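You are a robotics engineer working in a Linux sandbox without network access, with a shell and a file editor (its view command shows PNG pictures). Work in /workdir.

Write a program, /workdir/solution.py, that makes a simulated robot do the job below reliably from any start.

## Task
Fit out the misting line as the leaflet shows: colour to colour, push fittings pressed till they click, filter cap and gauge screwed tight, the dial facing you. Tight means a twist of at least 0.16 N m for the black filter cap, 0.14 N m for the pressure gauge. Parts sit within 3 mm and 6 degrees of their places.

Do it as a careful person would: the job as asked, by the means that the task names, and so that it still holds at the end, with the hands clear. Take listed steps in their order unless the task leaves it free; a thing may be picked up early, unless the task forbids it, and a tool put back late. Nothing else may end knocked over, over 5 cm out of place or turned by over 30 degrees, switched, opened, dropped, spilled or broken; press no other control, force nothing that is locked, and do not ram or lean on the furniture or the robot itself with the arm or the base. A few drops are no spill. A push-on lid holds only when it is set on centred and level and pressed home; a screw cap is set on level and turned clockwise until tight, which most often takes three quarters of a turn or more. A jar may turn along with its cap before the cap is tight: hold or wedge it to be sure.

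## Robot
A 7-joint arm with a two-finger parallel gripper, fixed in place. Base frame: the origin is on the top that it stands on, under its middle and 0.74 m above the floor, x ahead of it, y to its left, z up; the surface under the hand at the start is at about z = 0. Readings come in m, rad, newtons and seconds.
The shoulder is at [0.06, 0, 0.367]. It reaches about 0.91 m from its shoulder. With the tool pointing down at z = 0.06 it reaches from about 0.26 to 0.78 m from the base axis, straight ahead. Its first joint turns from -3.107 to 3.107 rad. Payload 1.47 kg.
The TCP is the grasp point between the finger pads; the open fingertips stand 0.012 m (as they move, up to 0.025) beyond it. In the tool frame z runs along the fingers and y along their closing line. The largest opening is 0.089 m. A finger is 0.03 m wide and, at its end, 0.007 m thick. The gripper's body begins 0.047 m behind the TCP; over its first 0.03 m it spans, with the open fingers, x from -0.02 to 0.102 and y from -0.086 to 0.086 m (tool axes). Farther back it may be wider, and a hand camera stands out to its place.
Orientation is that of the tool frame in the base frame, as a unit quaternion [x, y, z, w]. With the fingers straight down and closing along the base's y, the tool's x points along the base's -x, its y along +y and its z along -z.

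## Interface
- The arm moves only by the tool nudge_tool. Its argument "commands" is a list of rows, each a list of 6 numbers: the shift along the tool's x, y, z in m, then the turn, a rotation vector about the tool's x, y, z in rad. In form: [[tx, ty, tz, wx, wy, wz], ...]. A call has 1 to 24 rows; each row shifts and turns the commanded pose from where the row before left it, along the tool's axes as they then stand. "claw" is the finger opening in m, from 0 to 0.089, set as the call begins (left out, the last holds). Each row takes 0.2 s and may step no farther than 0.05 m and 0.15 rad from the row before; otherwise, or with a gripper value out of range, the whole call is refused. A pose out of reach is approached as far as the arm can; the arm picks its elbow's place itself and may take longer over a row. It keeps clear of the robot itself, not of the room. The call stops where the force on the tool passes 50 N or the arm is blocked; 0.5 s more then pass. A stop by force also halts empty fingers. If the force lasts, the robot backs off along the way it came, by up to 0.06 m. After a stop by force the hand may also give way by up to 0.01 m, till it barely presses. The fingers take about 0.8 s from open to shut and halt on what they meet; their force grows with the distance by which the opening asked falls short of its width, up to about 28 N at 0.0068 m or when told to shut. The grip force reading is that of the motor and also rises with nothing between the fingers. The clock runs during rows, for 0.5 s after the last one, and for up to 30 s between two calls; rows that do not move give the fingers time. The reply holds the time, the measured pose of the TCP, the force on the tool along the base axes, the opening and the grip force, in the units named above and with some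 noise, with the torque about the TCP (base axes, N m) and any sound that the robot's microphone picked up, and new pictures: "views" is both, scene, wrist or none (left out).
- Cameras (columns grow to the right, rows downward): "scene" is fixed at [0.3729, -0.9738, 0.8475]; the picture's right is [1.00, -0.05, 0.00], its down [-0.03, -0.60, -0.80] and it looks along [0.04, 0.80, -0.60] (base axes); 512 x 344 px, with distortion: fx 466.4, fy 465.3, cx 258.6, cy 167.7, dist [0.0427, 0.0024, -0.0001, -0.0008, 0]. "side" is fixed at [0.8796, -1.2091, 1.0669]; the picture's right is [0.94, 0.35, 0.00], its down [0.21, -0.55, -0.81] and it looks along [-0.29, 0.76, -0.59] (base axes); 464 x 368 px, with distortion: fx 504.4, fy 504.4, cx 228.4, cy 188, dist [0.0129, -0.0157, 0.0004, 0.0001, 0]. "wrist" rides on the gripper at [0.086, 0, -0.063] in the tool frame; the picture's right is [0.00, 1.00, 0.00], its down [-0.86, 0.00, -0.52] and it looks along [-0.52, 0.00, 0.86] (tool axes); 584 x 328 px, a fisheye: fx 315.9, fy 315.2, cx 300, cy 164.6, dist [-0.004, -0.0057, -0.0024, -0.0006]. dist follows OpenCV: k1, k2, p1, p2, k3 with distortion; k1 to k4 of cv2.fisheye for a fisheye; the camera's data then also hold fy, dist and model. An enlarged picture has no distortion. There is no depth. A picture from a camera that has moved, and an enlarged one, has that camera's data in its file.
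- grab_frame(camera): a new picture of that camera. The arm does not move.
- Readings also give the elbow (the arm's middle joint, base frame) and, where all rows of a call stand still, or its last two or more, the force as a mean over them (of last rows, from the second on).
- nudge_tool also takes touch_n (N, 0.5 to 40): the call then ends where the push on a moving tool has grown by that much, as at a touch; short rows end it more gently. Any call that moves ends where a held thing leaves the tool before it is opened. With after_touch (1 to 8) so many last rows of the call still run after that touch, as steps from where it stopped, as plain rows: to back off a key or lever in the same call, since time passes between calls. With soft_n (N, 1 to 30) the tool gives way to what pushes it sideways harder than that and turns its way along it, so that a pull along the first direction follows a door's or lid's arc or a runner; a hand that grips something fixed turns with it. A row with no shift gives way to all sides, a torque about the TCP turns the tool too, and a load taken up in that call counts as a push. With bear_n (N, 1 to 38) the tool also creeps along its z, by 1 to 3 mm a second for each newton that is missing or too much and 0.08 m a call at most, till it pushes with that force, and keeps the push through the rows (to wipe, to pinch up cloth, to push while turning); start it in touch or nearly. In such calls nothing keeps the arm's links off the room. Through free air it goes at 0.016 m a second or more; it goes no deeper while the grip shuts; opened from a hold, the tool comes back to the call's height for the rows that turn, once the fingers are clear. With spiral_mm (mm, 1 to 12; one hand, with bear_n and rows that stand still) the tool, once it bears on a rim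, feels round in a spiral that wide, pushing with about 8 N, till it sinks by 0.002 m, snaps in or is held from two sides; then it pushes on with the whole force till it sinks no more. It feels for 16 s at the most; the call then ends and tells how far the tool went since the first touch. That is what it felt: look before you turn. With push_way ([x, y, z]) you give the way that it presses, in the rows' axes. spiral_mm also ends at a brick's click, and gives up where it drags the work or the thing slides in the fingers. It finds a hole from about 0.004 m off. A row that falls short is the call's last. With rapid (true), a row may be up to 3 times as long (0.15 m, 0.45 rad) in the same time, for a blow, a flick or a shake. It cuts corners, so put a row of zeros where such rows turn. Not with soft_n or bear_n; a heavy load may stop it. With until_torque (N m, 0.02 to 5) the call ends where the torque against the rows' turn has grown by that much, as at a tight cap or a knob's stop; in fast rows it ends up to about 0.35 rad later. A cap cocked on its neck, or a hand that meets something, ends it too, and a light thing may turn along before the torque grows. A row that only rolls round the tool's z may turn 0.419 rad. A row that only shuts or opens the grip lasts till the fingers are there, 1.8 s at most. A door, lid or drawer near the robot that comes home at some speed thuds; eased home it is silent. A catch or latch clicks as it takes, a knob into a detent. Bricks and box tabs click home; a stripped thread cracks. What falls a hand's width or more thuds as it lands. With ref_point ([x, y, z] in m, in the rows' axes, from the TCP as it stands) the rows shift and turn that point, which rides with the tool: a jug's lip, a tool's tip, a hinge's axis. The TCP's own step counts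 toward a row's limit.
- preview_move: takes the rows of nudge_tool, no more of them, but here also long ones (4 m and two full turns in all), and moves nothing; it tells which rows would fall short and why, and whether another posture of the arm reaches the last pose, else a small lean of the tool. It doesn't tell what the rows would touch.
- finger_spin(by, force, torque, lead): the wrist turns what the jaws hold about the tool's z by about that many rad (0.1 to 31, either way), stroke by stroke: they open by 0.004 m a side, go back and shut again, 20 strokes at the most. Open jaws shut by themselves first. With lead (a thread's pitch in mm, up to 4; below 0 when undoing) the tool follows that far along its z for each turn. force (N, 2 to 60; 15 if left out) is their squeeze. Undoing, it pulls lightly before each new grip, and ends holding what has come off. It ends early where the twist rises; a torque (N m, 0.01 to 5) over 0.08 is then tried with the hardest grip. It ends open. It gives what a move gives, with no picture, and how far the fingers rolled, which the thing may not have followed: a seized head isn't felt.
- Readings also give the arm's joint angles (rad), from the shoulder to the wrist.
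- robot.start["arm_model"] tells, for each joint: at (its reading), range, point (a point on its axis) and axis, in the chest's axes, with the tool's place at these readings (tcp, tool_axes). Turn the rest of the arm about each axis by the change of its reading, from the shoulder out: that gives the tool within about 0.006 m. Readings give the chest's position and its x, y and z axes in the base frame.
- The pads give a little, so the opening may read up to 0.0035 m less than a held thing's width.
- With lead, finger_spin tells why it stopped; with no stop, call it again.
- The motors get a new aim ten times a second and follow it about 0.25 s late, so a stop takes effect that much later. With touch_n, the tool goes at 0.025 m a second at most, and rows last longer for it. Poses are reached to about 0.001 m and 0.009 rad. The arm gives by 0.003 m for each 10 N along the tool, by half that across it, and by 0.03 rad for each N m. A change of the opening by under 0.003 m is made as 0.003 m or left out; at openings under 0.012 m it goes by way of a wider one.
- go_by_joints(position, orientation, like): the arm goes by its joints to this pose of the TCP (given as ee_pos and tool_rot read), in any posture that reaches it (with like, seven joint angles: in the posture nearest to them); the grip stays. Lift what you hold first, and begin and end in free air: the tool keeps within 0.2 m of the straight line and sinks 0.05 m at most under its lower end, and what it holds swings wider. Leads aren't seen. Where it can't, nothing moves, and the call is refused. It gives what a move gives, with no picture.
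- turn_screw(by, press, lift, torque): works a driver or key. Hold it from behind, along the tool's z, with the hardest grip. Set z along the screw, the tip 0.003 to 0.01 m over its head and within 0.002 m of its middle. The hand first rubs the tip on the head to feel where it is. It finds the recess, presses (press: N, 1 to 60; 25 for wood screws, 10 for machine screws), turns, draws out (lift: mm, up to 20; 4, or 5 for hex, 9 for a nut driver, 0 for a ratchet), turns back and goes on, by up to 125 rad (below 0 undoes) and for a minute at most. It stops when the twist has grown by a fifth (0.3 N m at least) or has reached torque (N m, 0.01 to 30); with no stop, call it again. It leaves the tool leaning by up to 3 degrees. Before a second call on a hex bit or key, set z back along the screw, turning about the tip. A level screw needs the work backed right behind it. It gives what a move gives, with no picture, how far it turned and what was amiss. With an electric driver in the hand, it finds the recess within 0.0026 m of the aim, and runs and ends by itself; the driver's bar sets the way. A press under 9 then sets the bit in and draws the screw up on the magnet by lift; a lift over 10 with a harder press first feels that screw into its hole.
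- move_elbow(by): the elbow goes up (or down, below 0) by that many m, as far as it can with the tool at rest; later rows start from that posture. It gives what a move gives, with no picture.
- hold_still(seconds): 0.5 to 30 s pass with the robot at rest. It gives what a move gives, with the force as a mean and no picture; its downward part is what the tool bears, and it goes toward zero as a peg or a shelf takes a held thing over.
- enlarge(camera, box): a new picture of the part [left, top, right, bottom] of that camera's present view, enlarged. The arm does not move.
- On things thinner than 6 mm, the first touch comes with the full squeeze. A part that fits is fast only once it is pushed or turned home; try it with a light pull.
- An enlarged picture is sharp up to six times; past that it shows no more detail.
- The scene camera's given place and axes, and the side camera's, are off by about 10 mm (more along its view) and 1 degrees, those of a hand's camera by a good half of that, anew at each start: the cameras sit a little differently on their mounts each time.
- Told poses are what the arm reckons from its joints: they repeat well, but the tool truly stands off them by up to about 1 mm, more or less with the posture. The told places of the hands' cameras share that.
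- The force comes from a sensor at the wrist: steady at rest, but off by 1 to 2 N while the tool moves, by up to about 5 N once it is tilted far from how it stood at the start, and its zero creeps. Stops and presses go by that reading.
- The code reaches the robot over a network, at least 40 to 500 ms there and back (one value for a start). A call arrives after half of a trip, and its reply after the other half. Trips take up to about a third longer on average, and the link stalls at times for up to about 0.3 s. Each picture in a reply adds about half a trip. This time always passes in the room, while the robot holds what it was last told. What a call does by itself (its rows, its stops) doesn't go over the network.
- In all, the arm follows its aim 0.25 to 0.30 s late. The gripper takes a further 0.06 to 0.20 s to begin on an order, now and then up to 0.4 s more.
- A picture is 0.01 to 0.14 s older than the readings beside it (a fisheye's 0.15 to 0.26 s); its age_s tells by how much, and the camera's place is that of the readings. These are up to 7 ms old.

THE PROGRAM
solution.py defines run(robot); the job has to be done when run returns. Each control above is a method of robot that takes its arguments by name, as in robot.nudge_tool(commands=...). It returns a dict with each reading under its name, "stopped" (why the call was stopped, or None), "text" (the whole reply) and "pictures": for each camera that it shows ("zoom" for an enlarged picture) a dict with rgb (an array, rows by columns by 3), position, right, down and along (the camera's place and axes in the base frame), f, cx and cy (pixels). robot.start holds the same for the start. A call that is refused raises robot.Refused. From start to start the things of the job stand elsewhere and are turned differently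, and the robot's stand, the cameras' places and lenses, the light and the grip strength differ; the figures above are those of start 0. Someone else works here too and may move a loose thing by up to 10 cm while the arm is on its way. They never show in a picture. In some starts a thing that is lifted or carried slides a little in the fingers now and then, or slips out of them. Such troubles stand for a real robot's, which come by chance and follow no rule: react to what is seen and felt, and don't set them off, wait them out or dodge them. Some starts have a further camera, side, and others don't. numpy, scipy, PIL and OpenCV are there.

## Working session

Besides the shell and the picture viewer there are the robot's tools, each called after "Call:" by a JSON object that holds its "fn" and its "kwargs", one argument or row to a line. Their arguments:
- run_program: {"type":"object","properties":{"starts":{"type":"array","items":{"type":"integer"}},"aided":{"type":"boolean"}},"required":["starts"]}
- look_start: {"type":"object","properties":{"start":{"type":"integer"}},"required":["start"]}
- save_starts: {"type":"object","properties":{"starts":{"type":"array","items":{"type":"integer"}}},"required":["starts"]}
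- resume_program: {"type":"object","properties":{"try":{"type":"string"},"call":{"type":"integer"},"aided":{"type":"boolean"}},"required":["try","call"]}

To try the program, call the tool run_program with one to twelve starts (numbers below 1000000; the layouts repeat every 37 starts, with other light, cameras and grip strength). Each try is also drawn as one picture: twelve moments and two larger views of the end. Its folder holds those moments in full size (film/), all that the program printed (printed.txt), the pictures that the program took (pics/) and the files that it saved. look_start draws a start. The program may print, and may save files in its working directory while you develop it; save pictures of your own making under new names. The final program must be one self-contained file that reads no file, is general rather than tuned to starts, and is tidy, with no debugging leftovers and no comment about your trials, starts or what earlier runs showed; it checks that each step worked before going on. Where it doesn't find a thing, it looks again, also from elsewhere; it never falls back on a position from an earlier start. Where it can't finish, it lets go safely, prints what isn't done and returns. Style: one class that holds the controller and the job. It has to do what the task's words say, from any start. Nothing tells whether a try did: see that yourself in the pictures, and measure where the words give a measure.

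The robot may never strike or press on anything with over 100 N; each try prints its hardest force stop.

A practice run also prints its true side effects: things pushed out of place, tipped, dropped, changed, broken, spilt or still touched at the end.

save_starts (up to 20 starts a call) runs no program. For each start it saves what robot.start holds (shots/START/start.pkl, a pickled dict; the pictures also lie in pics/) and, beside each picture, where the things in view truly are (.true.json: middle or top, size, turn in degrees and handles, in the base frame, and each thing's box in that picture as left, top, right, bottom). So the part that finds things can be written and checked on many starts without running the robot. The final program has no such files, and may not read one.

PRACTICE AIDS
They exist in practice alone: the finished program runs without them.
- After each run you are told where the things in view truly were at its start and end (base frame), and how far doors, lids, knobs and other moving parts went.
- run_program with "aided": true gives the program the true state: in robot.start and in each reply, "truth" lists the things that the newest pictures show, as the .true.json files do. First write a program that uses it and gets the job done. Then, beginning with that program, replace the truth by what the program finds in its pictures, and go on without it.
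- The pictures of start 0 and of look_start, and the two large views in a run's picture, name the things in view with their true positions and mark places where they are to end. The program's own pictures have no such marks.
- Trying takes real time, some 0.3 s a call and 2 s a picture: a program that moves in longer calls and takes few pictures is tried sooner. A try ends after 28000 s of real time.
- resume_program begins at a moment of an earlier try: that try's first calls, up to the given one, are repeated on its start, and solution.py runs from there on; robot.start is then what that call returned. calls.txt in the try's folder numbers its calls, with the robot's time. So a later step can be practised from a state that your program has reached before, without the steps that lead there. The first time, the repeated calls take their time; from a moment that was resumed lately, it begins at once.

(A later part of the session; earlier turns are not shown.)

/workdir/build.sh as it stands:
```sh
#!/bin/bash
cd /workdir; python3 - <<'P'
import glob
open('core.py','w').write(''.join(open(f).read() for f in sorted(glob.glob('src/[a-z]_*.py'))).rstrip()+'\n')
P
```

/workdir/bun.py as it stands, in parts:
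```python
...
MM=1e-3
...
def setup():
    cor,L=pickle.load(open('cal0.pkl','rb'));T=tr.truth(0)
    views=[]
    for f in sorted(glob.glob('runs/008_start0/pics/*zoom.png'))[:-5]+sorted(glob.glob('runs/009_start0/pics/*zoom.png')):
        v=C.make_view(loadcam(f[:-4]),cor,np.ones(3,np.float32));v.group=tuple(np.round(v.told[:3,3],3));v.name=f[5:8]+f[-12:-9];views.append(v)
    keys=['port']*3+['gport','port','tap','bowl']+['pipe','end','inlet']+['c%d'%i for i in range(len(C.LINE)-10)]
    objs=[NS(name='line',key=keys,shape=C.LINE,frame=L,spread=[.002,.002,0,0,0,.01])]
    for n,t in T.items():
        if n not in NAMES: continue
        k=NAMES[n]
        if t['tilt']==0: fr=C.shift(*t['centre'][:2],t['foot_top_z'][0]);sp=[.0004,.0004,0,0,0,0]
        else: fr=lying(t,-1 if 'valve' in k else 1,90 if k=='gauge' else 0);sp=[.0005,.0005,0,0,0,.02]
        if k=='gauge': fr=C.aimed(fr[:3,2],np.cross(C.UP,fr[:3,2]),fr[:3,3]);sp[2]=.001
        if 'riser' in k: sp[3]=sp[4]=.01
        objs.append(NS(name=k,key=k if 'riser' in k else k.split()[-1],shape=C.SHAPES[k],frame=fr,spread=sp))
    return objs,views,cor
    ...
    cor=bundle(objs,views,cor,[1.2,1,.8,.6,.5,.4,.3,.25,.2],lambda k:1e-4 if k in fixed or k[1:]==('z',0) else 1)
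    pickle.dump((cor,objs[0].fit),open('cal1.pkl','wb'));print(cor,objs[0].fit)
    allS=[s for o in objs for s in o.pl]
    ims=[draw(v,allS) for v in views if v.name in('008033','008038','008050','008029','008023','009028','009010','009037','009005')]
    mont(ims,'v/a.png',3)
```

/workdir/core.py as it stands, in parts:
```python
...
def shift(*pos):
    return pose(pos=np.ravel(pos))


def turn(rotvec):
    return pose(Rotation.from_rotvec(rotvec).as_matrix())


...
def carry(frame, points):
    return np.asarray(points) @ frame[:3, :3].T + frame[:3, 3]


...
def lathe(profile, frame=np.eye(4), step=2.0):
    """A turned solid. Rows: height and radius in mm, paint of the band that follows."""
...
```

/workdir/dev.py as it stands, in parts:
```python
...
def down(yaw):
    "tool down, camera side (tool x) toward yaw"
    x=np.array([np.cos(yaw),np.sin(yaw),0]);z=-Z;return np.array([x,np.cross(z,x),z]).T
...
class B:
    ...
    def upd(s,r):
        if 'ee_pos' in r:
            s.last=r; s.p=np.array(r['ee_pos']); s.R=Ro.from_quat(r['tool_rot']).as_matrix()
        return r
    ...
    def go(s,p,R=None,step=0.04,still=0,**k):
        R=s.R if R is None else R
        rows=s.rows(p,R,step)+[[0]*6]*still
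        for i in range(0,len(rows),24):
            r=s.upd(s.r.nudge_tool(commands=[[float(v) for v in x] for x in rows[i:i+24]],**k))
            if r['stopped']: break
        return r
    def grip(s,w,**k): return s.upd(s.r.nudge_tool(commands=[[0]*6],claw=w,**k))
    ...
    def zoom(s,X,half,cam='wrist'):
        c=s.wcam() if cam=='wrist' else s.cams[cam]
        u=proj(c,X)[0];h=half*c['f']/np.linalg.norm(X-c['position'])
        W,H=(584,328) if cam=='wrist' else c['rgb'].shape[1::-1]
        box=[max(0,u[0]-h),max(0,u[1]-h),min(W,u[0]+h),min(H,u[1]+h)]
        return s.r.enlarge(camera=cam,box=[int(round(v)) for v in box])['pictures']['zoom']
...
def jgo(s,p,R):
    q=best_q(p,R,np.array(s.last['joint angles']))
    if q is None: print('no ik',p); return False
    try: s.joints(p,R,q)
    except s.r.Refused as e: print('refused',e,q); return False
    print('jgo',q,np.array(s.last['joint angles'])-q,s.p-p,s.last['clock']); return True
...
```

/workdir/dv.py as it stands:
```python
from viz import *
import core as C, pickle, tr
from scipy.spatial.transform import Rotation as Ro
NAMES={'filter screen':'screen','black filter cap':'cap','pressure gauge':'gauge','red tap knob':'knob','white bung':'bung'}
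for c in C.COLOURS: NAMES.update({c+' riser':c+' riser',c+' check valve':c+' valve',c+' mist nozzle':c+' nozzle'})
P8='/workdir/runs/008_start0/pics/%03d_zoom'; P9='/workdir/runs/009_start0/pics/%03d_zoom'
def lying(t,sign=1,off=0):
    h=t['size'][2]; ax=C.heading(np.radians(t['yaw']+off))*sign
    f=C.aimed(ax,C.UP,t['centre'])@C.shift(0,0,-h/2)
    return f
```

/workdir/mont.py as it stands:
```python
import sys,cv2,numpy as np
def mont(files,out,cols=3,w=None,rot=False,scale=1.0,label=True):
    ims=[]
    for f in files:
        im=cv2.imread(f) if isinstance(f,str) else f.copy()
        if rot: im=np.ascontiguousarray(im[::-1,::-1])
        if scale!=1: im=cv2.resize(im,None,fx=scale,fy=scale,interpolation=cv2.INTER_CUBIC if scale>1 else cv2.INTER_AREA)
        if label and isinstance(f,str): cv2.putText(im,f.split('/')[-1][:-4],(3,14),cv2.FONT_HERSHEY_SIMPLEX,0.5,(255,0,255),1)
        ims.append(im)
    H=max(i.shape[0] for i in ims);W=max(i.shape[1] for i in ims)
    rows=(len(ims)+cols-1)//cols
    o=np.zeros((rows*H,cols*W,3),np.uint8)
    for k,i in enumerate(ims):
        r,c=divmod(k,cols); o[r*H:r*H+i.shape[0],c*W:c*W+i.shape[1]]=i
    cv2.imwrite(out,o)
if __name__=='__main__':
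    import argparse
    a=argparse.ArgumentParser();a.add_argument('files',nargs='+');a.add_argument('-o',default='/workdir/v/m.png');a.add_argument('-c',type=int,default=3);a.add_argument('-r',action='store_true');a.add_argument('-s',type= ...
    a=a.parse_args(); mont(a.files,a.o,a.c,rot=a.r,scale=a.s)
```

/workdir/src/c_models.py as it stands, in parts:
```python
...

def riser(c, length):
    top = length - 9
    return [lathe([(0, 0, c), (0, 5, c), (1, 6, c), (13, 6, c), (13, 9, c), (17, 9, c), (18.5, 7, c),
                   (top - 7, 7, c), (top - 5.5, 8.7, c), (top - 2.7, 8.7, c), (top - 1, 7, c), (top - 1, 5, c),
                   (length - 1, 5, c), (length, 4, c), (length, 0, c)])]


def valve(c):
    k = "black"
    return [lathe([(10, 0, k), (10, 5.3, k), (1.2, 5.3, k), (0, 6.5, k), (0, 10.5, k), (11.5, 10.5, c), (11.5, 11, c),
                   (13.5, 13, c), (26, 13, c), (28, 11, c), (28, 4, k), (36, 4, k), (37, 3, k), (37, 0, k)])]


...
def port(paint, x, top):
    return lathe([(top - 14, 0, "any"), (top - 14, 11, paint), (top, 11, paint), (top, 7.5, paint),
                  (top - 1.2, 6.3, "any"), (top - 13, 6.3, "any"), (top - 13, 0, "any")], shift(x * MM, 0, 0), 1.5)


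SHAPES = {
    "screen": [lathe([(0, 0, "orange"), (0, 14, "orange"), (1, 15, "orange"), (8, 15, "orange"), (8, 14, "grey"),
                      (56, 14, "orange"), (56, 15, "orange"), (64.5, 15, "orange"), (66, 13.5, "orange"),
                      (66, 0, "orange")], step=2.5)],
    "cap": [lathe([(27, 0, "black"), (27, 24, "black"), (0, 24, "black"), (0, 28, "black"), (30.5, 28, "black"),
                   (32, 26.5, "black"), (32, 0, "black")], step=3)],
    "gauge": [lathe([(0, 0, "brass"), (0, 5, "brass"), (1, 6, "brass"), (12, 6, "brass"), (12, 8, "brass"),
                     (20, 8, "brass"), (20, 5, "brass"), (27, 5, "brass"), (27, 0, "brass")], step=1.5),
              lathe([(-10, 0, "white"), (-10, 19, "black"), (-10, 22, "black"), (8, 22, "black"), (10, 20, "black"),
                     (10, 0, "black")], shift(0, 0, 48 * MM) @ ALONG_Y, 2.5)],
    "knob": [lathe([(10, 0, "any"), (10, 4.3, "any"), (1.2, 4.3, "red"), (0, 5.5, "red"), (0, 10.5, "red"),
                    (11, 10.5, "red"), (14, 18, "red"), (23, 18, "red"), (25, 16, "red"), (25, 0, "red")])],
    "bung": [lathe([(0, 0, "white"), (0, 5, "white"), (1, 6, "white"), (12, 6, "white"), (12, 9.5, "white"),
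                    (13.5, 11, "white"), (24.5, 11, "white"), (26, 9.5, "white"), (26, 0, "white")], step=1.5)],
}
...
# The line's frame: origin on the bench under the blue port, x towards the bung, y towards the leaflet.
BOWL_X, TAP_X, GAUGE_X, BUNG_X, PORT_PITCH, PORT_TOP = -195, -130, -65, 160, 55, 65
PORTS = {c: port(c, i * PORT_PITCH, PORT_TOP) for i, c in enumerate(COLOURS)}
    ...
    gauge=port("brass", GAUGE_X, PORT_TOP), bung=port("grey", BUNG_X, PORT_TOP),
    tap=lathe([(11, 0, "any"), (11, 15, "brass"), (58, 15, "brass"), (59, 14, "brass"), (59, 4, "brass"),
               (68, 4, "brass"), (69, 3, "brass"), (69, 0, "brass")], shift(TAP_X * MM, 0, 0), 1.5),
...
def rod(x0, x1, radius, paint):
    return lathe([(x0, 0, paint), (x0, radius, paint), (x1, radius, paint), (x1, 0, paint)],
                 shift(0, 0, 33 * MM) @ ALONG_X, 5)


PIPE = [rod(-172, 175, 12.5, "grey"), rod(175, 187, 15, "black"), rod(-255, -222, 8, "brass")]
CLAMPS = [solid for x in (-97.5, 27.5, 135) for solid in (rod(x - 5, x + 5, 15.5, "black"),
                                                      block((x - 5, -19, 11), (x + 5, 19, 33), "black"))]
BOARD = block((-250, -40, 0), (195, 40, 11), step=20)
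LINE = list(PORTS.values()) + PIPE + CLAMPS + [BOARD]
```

View /workdir/v/a.png

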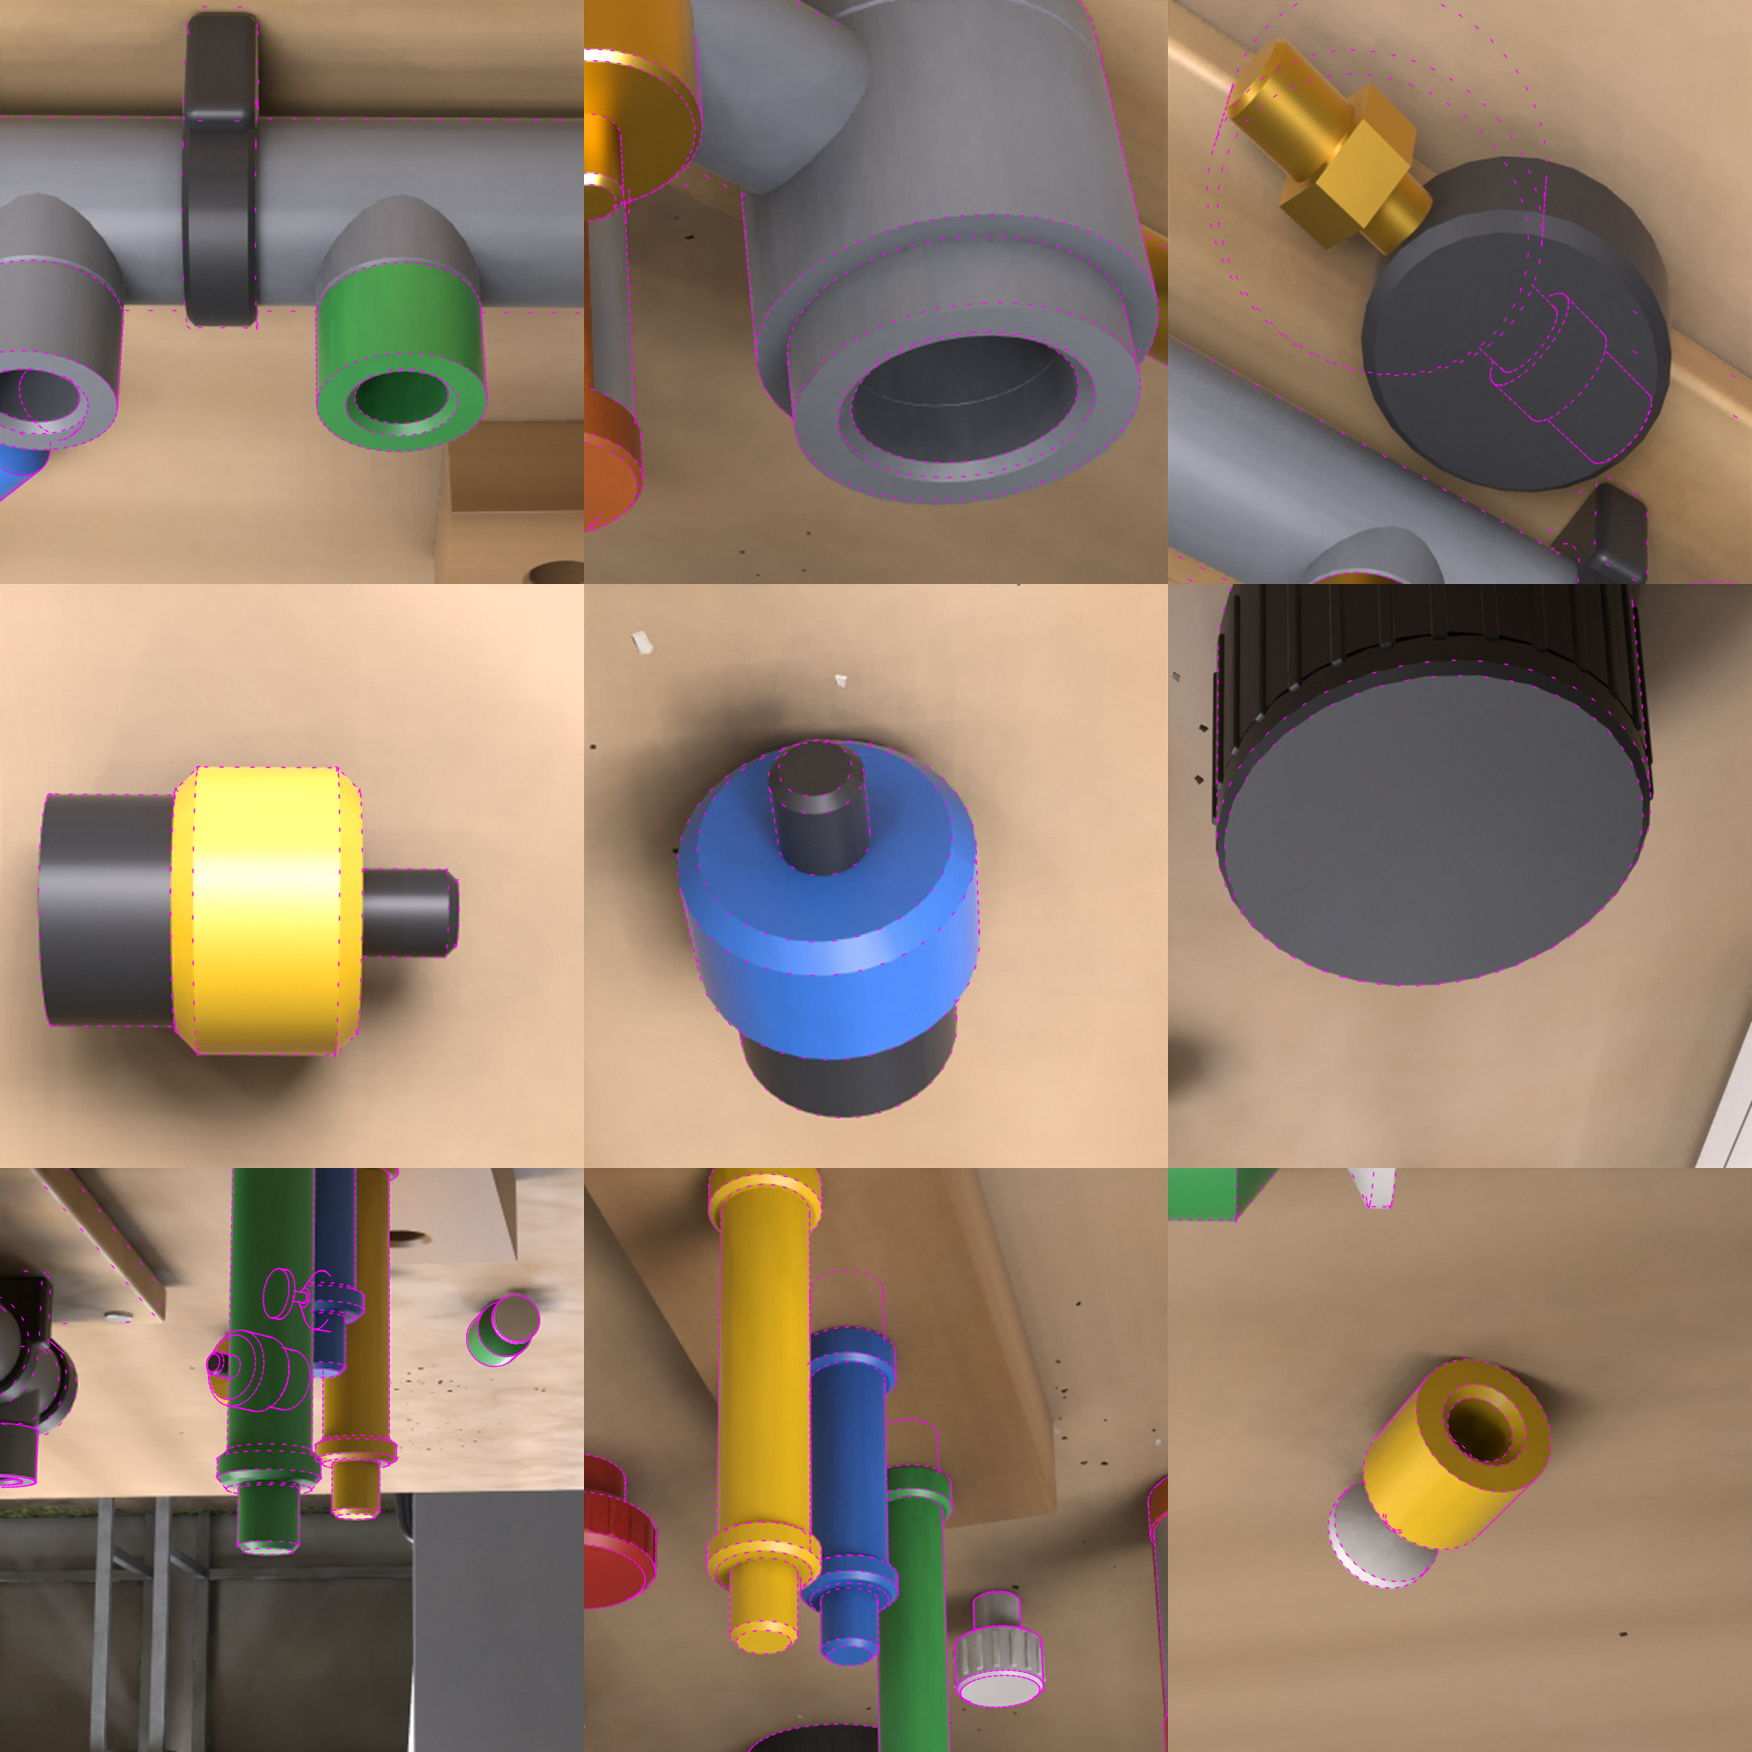

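```bash
cd /workdir && python3 - <<'E'
s=open('src/c_models.py').read()
a=s.index('def riser');b=s.index('def valve')
s=s[:a]+'''def riser(c, length):
    top = length - 11
    return [lathe([(0, 0, c), (0, 5, c), (1, 6, c), (13, 6, c), (13, 9, c), (18, 9, c), (19, 8, c), (19, 7, c),
                   (top - 5, 7, c), (top - 4, 8.5, c), (top - 1, 8.5, c), (top, 7.5, c), (top, 5, c),
                   (length - 1, 5, c), (length, 4, c), (length, 0, c)])]


'''+s[b:]
s=s.replace('(top - 14, 0, "any"), (top - 14, 11, paint), (top, 11, paint)','(top - 15, 0, "any"), (top - 15, 11.5, paint), (top, 11.5, paint)')
s=s.replace('''(8, 15, "orange"), (8, 14, "grey"),
                      (56, 14, "orange"), (56, 15, "orange"), (64.5, 15, "orange"), (66, 13.5, "orange"),''','''(9, 15, "orange"), (9, 14.2, "grey"),
                      (57, 14.2, "orange"), (57, 15, "orange"), (65, 15, "orange"), (66, 14, "orange"),''')
s=s.replace('''(30.5, 28, "black"),
                   (32, 26.5, "black")''','''(31, 28, "black"),
                   (32, 27, "black")''')
s=s.replace('''(10, 0, "any"), (10, 4.3, "any"), (1.2, 4.3, "red"), (0, 5.5, "red"), (0, 10.5, "red"),
                    (11, 10.5, "red"), (14, 18, "red")''','''(12, 0, "any"), (12, 4.8, "any"), (1.2, 4.8, "red"), (0, 6, "red"), (0, 11, "red"),
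                    (13.5, 11, "red"), (13.5, 18, "red")''')
s=s.replace('''(12, 9.5, "white"),
                    (13.5, 11, "white"), (24.5, 11, "white"), (26, 9.5, "white")''','''(12, 10, "white"),
                    (13, 11, "white"), (25, 11, "white"), (26, 10, "white")''')
s=s.replace("160, 55, 65","160, 55, 66")
a=s.index('    tap=lathe');b=s.index('def rod')
s=s[:a]+'''    tap=lathe([(16, 0, "any"), (16, 15, "brass"), (57, 15, "brass"), (58, 14, "brass"), (58, 4.5, "brass"),
               (68, 4.5, "brass"), (69, 3.5, "brass"), (69, 0, "brass")], shift(TAP_X * MM, 0, 0), 1.5),
    bowl=lathe([(12, 0, "any"), (12, 28, "grey"), (63, 28, "grey"), (63, 23.5, "grey"), (75, 23.5, "grey"),
                (75, 17.5, "grey"), (73, 15.5, "any"), (22, 15.5, "any"), (22, 0, "any")], shift(BOWL_X * MM, 0, 0)))


'''+s[b:]
s=s.replace("shift(0, 0, 33 * MM)","shift(0, 0, 32 * MM)").replace('rod(-172, 175, 12.5, "grey"), rod(175, 187, 15, "black"), rod(-255, -222, 8, "brass")','rod(-172, 176, 13, "grey"), rod(176, 189, 16, "black"), rod(-255, -222, 8, "brass")')
s=s.replace("(-97.5, 27.5, 135)","(-97, 27.5, 135)").replace("x + 5, 15.5,","x + 5, 16,").replace("(x - 5, -19, 11), (x + 5, 19, 33)","(x - 5, -19, 12), (x + 5, 19, 34)").replace("(-250, -40, 0), (195, 40, 11)","(-250, -42, 0), (195, 42, 12)")
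open('src/c_models.py','w').write(s)
s=open('bun.py').read().replace("90 if k=='gauge'","-90 if k=='gauge'").replace("cal0.pkl","cal1.pkl").replace("pickle.dump((cor,objs[0].fit),open('cal1.pkl','wb'))","pickle.dump((cor,objs[0].fit),open('cal2.pkl','wb'))")
s=s.replace("'008033','008038','008050','008029','008023','009028','009010','009037','009005'","'008033','008031','008016','009021','009006','009011'")
open('bun.py','w').write(s)
E
./build.sh; python3 bun.py | grep -E "gauge|cor|tap|bowl|pipe|end|inlet|knob|port|\[|line"
```

```text
('cor', 0) 0:0.04
('cor', 1) 1:-0.08
('cor', 2) 2:0.02
('cor', 3) 3:-0.25
('cor', 4) 4:-0.14?
('cor', 5) 5:0.01
('line', 'pose') 0:0.01 1:0.06 5:0.07
('port', 'z') 51.0:51.03 53.0:51.29 64.8:64.87 66.0:66.08
('port', 'r') 6.3:6.31 7.5:7.53 11.5:11.49
('gport', 'z') 51.0:51.13 53.0:52.11? 64.8:64.81 66.0:66.10
('gport', 'r') 6.3:6.33 7.5:7.53 11.5:11.50
('tap', 'z') 16.0:16.88 57.0:56.91 58.0:57.97 68.0:67.93 69.0:68.98
('tap', 'r') 3.5:3.50 4.5:4.47 14.0:13.96 15.0:14.95
('bowl', 'z') 12.0:11.95 22.0:21.99? 63.0:62.93 73.0:72.91 75.0:74.93
('bowl', 'r') 15.5:15.47 17.5:17.50 23.5:23.55 28.0:27.96
('pipe', 'z') -172.0:-172.00? 176.0:176.00?
('pipe', 'r') 13.0:13.51
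('end', 'z') 176.0:176.22 189.0:189.68
('end', 'r') 16.0:15.92
('inlet', 'z') -255.0:-256.89 -222.0:-221.59?
('inlet', 'r') 8.0:8.94
('gauge', 'pose') 0:-0.13 1:0.43 2:-0.14 5:-2.55?
(('gauge', 0), 'r') 5.0:5.04 6.0:5.87 8.0:8.84
(('gauge', 0), 'z') 1.0:1.07 12.0:12.05 20.0:20.04 27.0:26.36
(('gauge', 1), 'z') -10.0:-7.83? 8.0:7.16 10.0:9.74
(('gauge', 1), 'r') 19.0:19.00? 20.0:20.06 22.0:21.90
('knob', 'pose') 0:0.47 1:-0.20
(('knob', 0), 'z') 1.2:1.20? 12.0:12.00? 13.5:13.52 23.0:23.04
(('knob', 0), 'r') 4.8:4.80? 6.0:6.00? 11.0:10.94 16.0:15.95 18.0:18.27
view shifts [0.1294 0.1182 0.1704]
[[ 1.     -0.0011  0.0038  0.0027]
 [ 0.0011  1.     -0.0049 -0.0009]
 [-0.0038  0.0049  1.      0.0007]
 [ 0.      0.      0.      1.    ]] [[ 0.7072  0.7071  0.      0.3981]
 [-0.7071  0.7072  0.      0.0022]
 [ 0.      0.      1.      0.    ]
 [ 0.      0.      0.      1.    ]]
```

View /workdir/v/a.png

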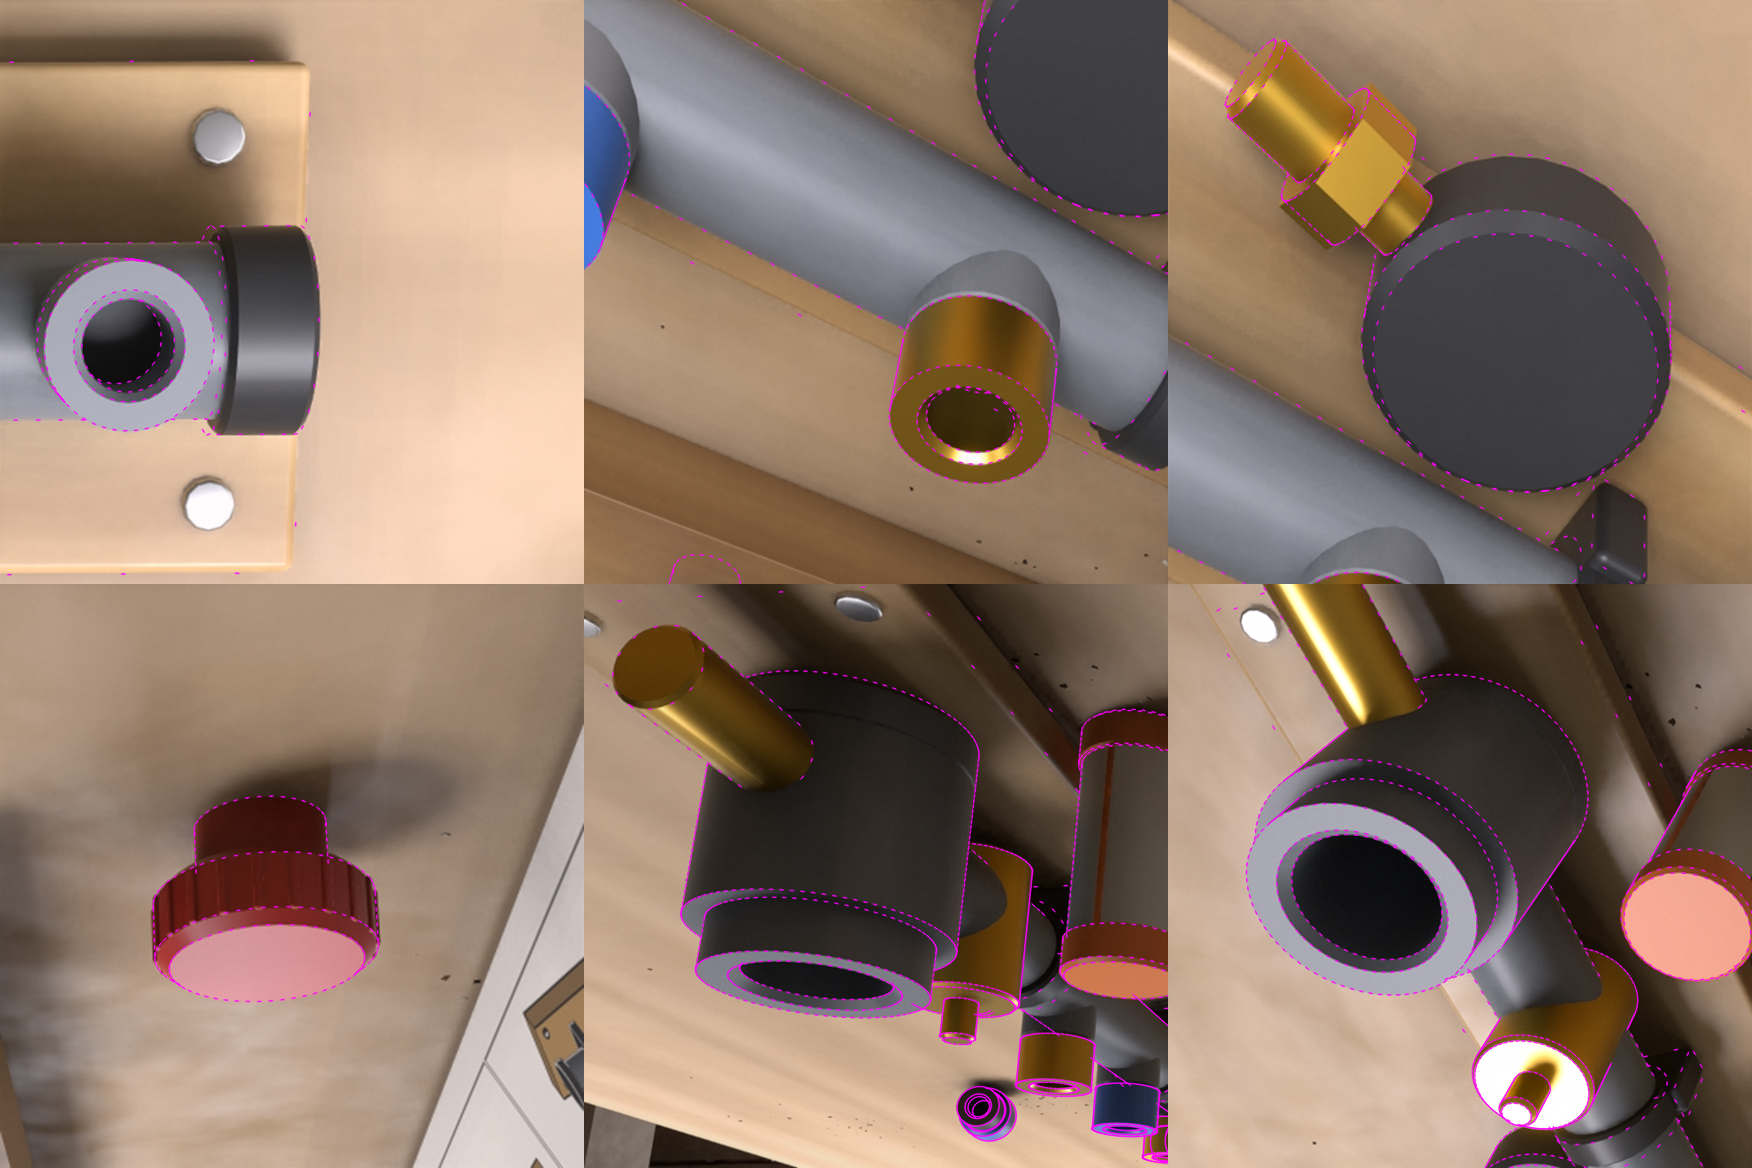

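```bash
cd /workdir && python3 - <<'E'
s=open('src/c_models.py').read()
s=s.replace('rod(-172, 176, 13, "grey"), rod(176, 189, 16, "black"), rod(-255, -222, 8, "brass")','rod(-172, 176, 13.5, "grey"), rod(176, 190, 16, "black"), rod(-257, -222, 9, "brass")')
s=s.replace('(16, 0, "any"), (16, 15, "brass")','(17, 0, "any"), (17, 15, "brass")').replace('(12, 8, "brass")','(12, 8.8, "brass")').replace('(20, 8, "brass")','(20, 8.8, "brass")').replace('(13.5, 18, "red"), (23, 18, "red")','(13.5, 18.2, "red"), (23, 18.2, "red")')
open('src/c_models.py','w').write(s)
E
./build.sh
cat > ex.py <<'E'
from dev import *
import core as C
L0=C.shift(0.3981,0.0022,0)@C.turn(-np.pi/4*C.UP)
def lp(x,z=0,y=0): return C.carry(L0,np.array([x,y,z])*1e-3)
def tip(w):
    y=0.035465-(0.0889-w)/2; return 0.012+np.sqrt(0.055**2-y*y)-0.042
class X(B):
    def sh(s,tag=''):
        r=s.last
        ex={k:v for k,v in r.items() if k not in('stopped','text','clock','ee_pos','tool_rot','wrist_force','ft_torque','opening','gripper_force','joint angles','elbow',"joints allow a turn about the tool's z of",'chest position','chest axes','truth','pictures','arm_model')}
        print(tag,'t%.0f'%r['clock'],np.array(r['ee_pos'])*1000,'F',r['wrist_force'],'T',r['ft_torque'],'op',r['opening'],'g',r['gripper_force'],r['stopped'] or '',ex or '')
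    def n(s,rows,**k): return s.upd(s.r.nudge_tool(commands=[[float(v) for v in x] for x in rows],**k))
    def to(s,p,R=None):
        R=s.R if R is None else R
        s.go(p,R,still=1); s.go(p,R,still=1)
    def push(s,d,n=1,still=2,**k):
        v=s.R.T@np.asarray(d,float)/n
        return s.n([list(v)+[0,0,0]]*n+[[0]*6]*still,**k)
    def pick(s,xy,z,w,yaw,wo=None,hi=0.2):
        R=down(yaw); s.grip(wo or w+0.016); s.jgo(np.r_[xy,hi],R); s.to(np.r_[xy,z+tip(w)],R); s.grip(0.0); s.n([[0]*6]*2); s.sh('grip'); s.go(np.r_[xy,hi],R); s.sh('lift')
    def pic(s,X,half=0.035): return s.zoom(np.asarray(X),half)
E
cat > solution.py <<'E'
import sys; sys.path.insert(0,'/workdir')
from ex import *
def run(robot):
    s=X(robot); yaw=np.pi/4; R=down(yaw)
    s.pick([0.3225,0.1627],0.056,0.030,yaw)
    s.pic(s.p+[0,0,-0.04],0.05)
    b=lp(-195); off=0.056+tip(.03)
    s.go(np.r_[b[:2],0.2],R); s.to(np.r_[b[:2],0.080+off],R); s.sh('above'); s.pic(lp(-195,75))
    for i in range(7):
        s.push([0,0,-0.01],2,0,touch_n=4); s.sh('down bottom=%.1f'%((s.p[2]-off)*1000))
        if s.last['stopped']: break
    for i in range(2): s.push([0,0,-0.001]); s.sh('press bottom=%.1f'%((s.p[2]-off)*1000))
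    s.push([0,0,0.002]);s.grip(0.046); s.go(np.r_[b[:2],0.2],R); s.pic(lp(-195,75))
    s.pick([0.3109,0.3474],0.012,0.056,yaw)
    s.pic(s.p+[0,0,-0.01],0.05); robot.enlarge(camera='scene',box=[100,20,300,220])
    off=0.012+tip(.056)
    s.go(np.r_[b[:2],0.2],R); s.to(np.r_[b[:2],0.100+off],R); s.sh('above'); s.pic(lp(-195,75),0.05)
    for i in range(7):
        s.push([0,0,-0.01],4,0,touch_n=3); s.sh('down bottom=%.1f'%((s.p[2]-off)*1000))
        if s.last['stopped']: break
    for i in range(2): s.push([0,0,-0.001]); s.sh('press bottom=%.1f'%((s.p[2]-off)*1000))
    print(s.last['text']); s.pic(lp(-195,75),0.05)
    for i in range(12):
        s.n([[0,0,0,0,0,0.1]]*3+[[0]*6]*2,bear_n=6,until_torque=0.25); s.sh('turn %.2f bottom=%.1f'%(np.arctan2(s.R[1,0],s.R[0,0]),(s.p[2]-off)*1000))
        if s.last['stopped'] or s.last["joints allow a turn about the tool's z of"][1]<0.4: break
    print(s.last['text']);s.pic(lp(-195,75),0.05)
E
```

```text
(no output)
```

Call:
{"fn": "run_program", "kwargs": {
  "starts": [0],
  "aided": true
}}

```text
start 0: the program ran to its end; ended at 48 s after 40 calls; force stops 0; side effects: mist filter cap is still touched; picture: runs/011_start0/film.png
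truly, at the start (base frame, m): filter screen middle [0.322, 0.163, 0.033], turned -127.0 degrees; black filter cap middle [0.311, 0.347, 0.016], turned 86.0 degrees; pressure gauge middle [0.331, 0.011, 0.021], turned -148.0 degrees; red tap knob middle [0.452, 0.231, 0.013], turned -164.0 degrees; white bung middle [0.333, 0.232, 0.013], turned 130.0 degrees; blue riser middle [0.443, 0.13, 0.046], turned -43.0 degrees; yellow riser middle [0.48, 0.096, 0.056], turned -43.0 degrees; green riser middle [0.407, 0.164, 0.066], turned -43.0 degrees; blue check valve middle [0.429, -0.239, 0.013], turned 124.0 degrees; yellow check valve middle [0.625, -0.143, 0.013], turned -10.0 degrees; green check valve middle [0.545, -0.236, 0.013], turned -113.0 degrees; blue mist nozzle middle [0.591, -0.06, 0.009], turned -174.0 degrees; yellow mist nozzle middle [0.71, 0.003, 0.009], turned 9.0 degrees; green mist nozzle middle [0.661, -0.053, 0.009], turned 119.0 degrees; riser holder middle [0.473, 0.103, 0.011], turned -43.0 degrees; misting leaflet middle [0.612, 0.272, 0.133], turned -45.0 degrees
truly, at the end (base frame, m): filter screen middle [0.26, 0.14, 0.055], turned -115.0 degrees; black filter cap middle [0.26, 0.14, 0.088], turned 69.0 degrees; pressure gauge middle [0.331, 0.011, 0.021], turned -148.0 degrees; red tap knob middle [0.452, 0.231, 0.013], turned -164.0 degrees; white bung middle [0.333, 0.232, 0.013], turned 130.0 degrees; blue riser middle [0.443, 0.13, 0.046], turned -43.0 degrees; yellow riser middle [0.48, 0.096, 0.056], turned -43.0 degrees; green riser middle [0.407, 0.164, 0.066], turned -43.0 degrees; blue check valve middle [0.429, -0.239, 0.013], turned 124.0 degrees; yellow check valve middle [0.625, -0.143, 0.013], turned -10.0 degrees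; green check valve middle [0.545, -0.236, 0.013], turned -113.0 degrees; blue mist nozzle middle [0.591, -0.06, 0.009], turned -174.0 degrees; yellow mist nozzle middle [0.71, 0.003, 0.009], turned 9.0 degrees; green mist nozzle middle [0.661, -0.053, 0.009], turned 119.0 degrees; bung holder middle [0.14, 0.211, 0.01], turned -45.0 degrees; riser holder middle [0.473, 0.103, 0.011], turned -43.0 degrees
.7] T [0.02, 0.08, -0.01] op 0.0296 g 27.9  {'mean force': [-0.68, 0.21, 2.7]}
jgo [ 0.925   0.0622  0.0204  2.3699 -0.0019  0.7095  0.1614] [-0.044  -0.0032  0.0426  0.0041 -0.0051 -0.0045  0.0026] [ 0.0002 -0.0008  0.    ] 26.0
grip t32 [310.6 347.6  33.8] F [0.0, -0.3, 0.3] T [0.05, 0.0, 0.0] op 0.0556 g 28.1  {'mean force': [-0.01, -0.27, 0.27]}
lift t34 [310.7 347.  199.4] F [0.3, -0.2, 0.1] T [0.04, 0.03, -0.02] op 0.0556 g 27.6  
above t39 [260.5 140.1 133.2] F [0.1, 0.1, -0.1] T [-0.01, 0.01, 0.0] op 0.0556 g 27.5  
down bottom=89.5 t40 [260.7 140.5 123.1] F [-0.1, 0.0, -0.1] T [0.0, -0.01, 0.01] op 0.0556 g 27.1  
down bottom=79.9 t42 [260.5 140.1 113.5] F [0.0, -0.1, -0.2] T [0.01, 0.01, 0.01] op 0.0556 g 27.6  
down bottom=72.6 t43 [260.2 140.1 106.2] F [0.1, -0.2, 0.2] T [0.04, -0.01, -0.01] op 0.0556 g 27.3 stopped in row 4: the force on the tool changed by as much as was asked; the commanded pose now lies on the row's line, as far along as the tool got {'stopped in row 4': "the force on the tool changed by as much as was asked; the commanded pose now lies on the row's line, as far along as the tool got"}
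press bottom=72.5 t44 [260.2 140.1 106.1] F [-3.6, 0.3, 4.6] T [0.04, 0.0, -0.02] op 0.0556 g 27.7  {'mean force': [-3.51, 0.22, 4.69]}
press bottom=72.5 t46 [260.2 140.1 106.1] F [-4.4, -0.4, 7.8] T [0.05, 0.01, -0.01] op 0.0556 g 27.5  {'mean force': [-4.53, -0.4, 7.88]}
clock: 45.8
ee_pos: [0.2602, 0.1401, 0.1061]
tool_rot: [0.924, 0.383, 0.001, 0.0]
wrist_force: [-4.4, -0.4, 7.8]
mean force: [-4.53, -0.4, 7.88]
ft_torque: [0.05, 0.01, -0.01]
opening: 0.0556
gripper_force: 27.5
joint angles: [0.74, -0.157, -0.164, 3.042, -0.099, 0.255, -0.112]
elbow: [0.07, -0.003, 0.665]
joints allow a turn about the tool's z of: [3.491, -3.665]
chest position: [-0.0001, 0.0001, 0.3671]
chest axes: [[1.0, 0.0, 0.0001], [0.0, 1.0, 0.0], [-0.0001, 0.0, 1.0]]
turn 0.48 bottom=72.4 t48 [260.2 140.1 106. ] F [-0.9, -1.0, 3.7] T [0.0, 0.0, 0.03] op 0.0556 g 27.3  {'mean force': [-1.62, -0.91, 4.47]}
clock: 47.6
ee_pos: [0.2602, 0.1401, 0.106]
tool_rot: [0.971, 0.239, 0.001, 0.0]
wrist_force: [-0.9, -1.0, 3.7]
mean force: [-1.62, -0.91, 4.47]
ft_torque: [0.0, 0.0, 0.03]
opening: 0.0556
gripper_force: 27.3
joint angles: [0.693, -0.155, -0.105, 3.042, -0.065, 0.253, 0.169]
elbow: [0.0681, 0.0, 0.6649]
joints allow a turn about the tool's z of: [3.142, -4.014]
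chest position: [-0.0001, 0.0001, 0.3671]
chest axes: [[1.0, 0.0, 0.0], [0.0, 1.0, 0.0], [0.0, 0.0, 1.0]]
```

```bash
cd /workdir && head -14 runs/011_start0/printed.txt | cut -c1-200; cat runs/011_start0/calls.txt | cut -c1-100 | tail -22; python3 mont.py runs/011_start0/pics/*zoom.png -o v/a.png -c 4 -s 0.7
```

```text
jgo [ 0.5531 -0.33    0.0019  2.7801  0.001   0.6915 -0.2313] [ 0.0039 -0.     -0.0019  0.0019 -0.001  -0.0025  0.0043] [-0.0004  0.0002 -0.0003] 4.5
grip t10 [322.4 163.3  80.6] F [-0.1, -0.1, 0.1] T [0.03, 0.02, 0.0] op 0.0296 g 27.5  {'mean force': [-0.09, -0.1, 0.09]}
lift t11 [322.1 162.3 200.1] F [0.2, -0.1, -0.4] T [0.01, 0.04, 0.0] op 0.0296 g 27.7  
above t14 [260.5 140.6 159.9] F [0.0, 0.3, -0.6] T [-0.03, 0.02, 0.0] op 0.0296 g 28.0  
down bottom=71.8 t16 [261.2 140.3 152.5] F [-0.4, 0.6, -0.2] T [0.09, 0.11, -0.01] op 0.0296 g 27.5 stopped in row 2: the force on the tool changed by as much as was asked; the commanded pose now lies
press bottom=72.0 t17 [261.7 140.7 152.7] F [-0.7, 0.0, 2.8] T [0.01, 0.09, -0.01] op 0.0296 g 28.2  {'mean force': [-0.72, 0.02, 2.61]}
press bottom=71.9 t18 [261.7 140.7 152.6] F [-0.7, 0.3, 2.7] T [0.02, 0.08, -0.01] op 0.0296 g 27.9  {'mean force': [-0.68, 0.21, 2.7]}
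jgo [ 0.925   0.0622  0.0204  2.3699 -0.0019  0.7095  0.1614] [-0.044  -0.0032  0.0426  0.0041 -0.0051 -0.0045  0.0026] [ 0.0002 -0.0008  0.    ] 26.0
grip t32 [310.6 347.6  33.8] F [0.0, -0.3, 0.3] T [0.05, 0.0, 0.0] op 0.0556 g 28.1  {'mean force': [-0.01, -0.27, 0.27]}
lift t34 [310.7 347.  199.4] F [0.3, -0.2, 0.1] T [0.04, 0.03, -0.02] op 0.0556 g 27.6  
above t39 [260.5 140.1 133.2] F [0.1, 0.1, -0.1] T [-0.01, 0.01, 0.0] op 0.0556 g 27.5  
down bottom=89.5 t40 [260.7 140.5 123.1] F [-0.1, 0.0, -0.1] T [0.0, -0.01, 0.01] op 0.0556 g 27.1  
down bottom=79.9 t42 [260.5 140.1 113.5] F [0.0, -0.1, -0.2] T [0.01, 0.01, 0.01] op 0.0556 g 27.6  
down bottom=72.6 t43 [260.2 140.1 106.2] F [0.1, -0.2, 0.2] T [0.04, -0.01, -0.01] op 0.0556 g 27.3 stopped in row 4: the force on the tool changed by as much as was asked; the commanded pose now lies
19 22.1 s enlarge
20 23.6 s nudge_tool
21 26.0 s go_by_joints
22 28.6 s nudge_tool
23 29.7 s nudge_tool
24 31.5 s nudge_tool
25 32.5 s nudge_tool
26 34.2 s nudge_tool
27 34.3 s enlarge
28 34.5 s enlarge
29 36.4 s nudge_tool
30 37.6 s nudge_tool
31 38.6 s nudge_tool
32 38.7 s enlarge
33 40.2 s nudge_tool
34 41.7 s nudge_tool
35 43.2 s nudge_tool
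36 44.5 s nudge_tool
37 45.8 s nudge_tool
38 45.9 s enlarge
39 47.6 s nudge_tool
40 47.7 s enlarge
```

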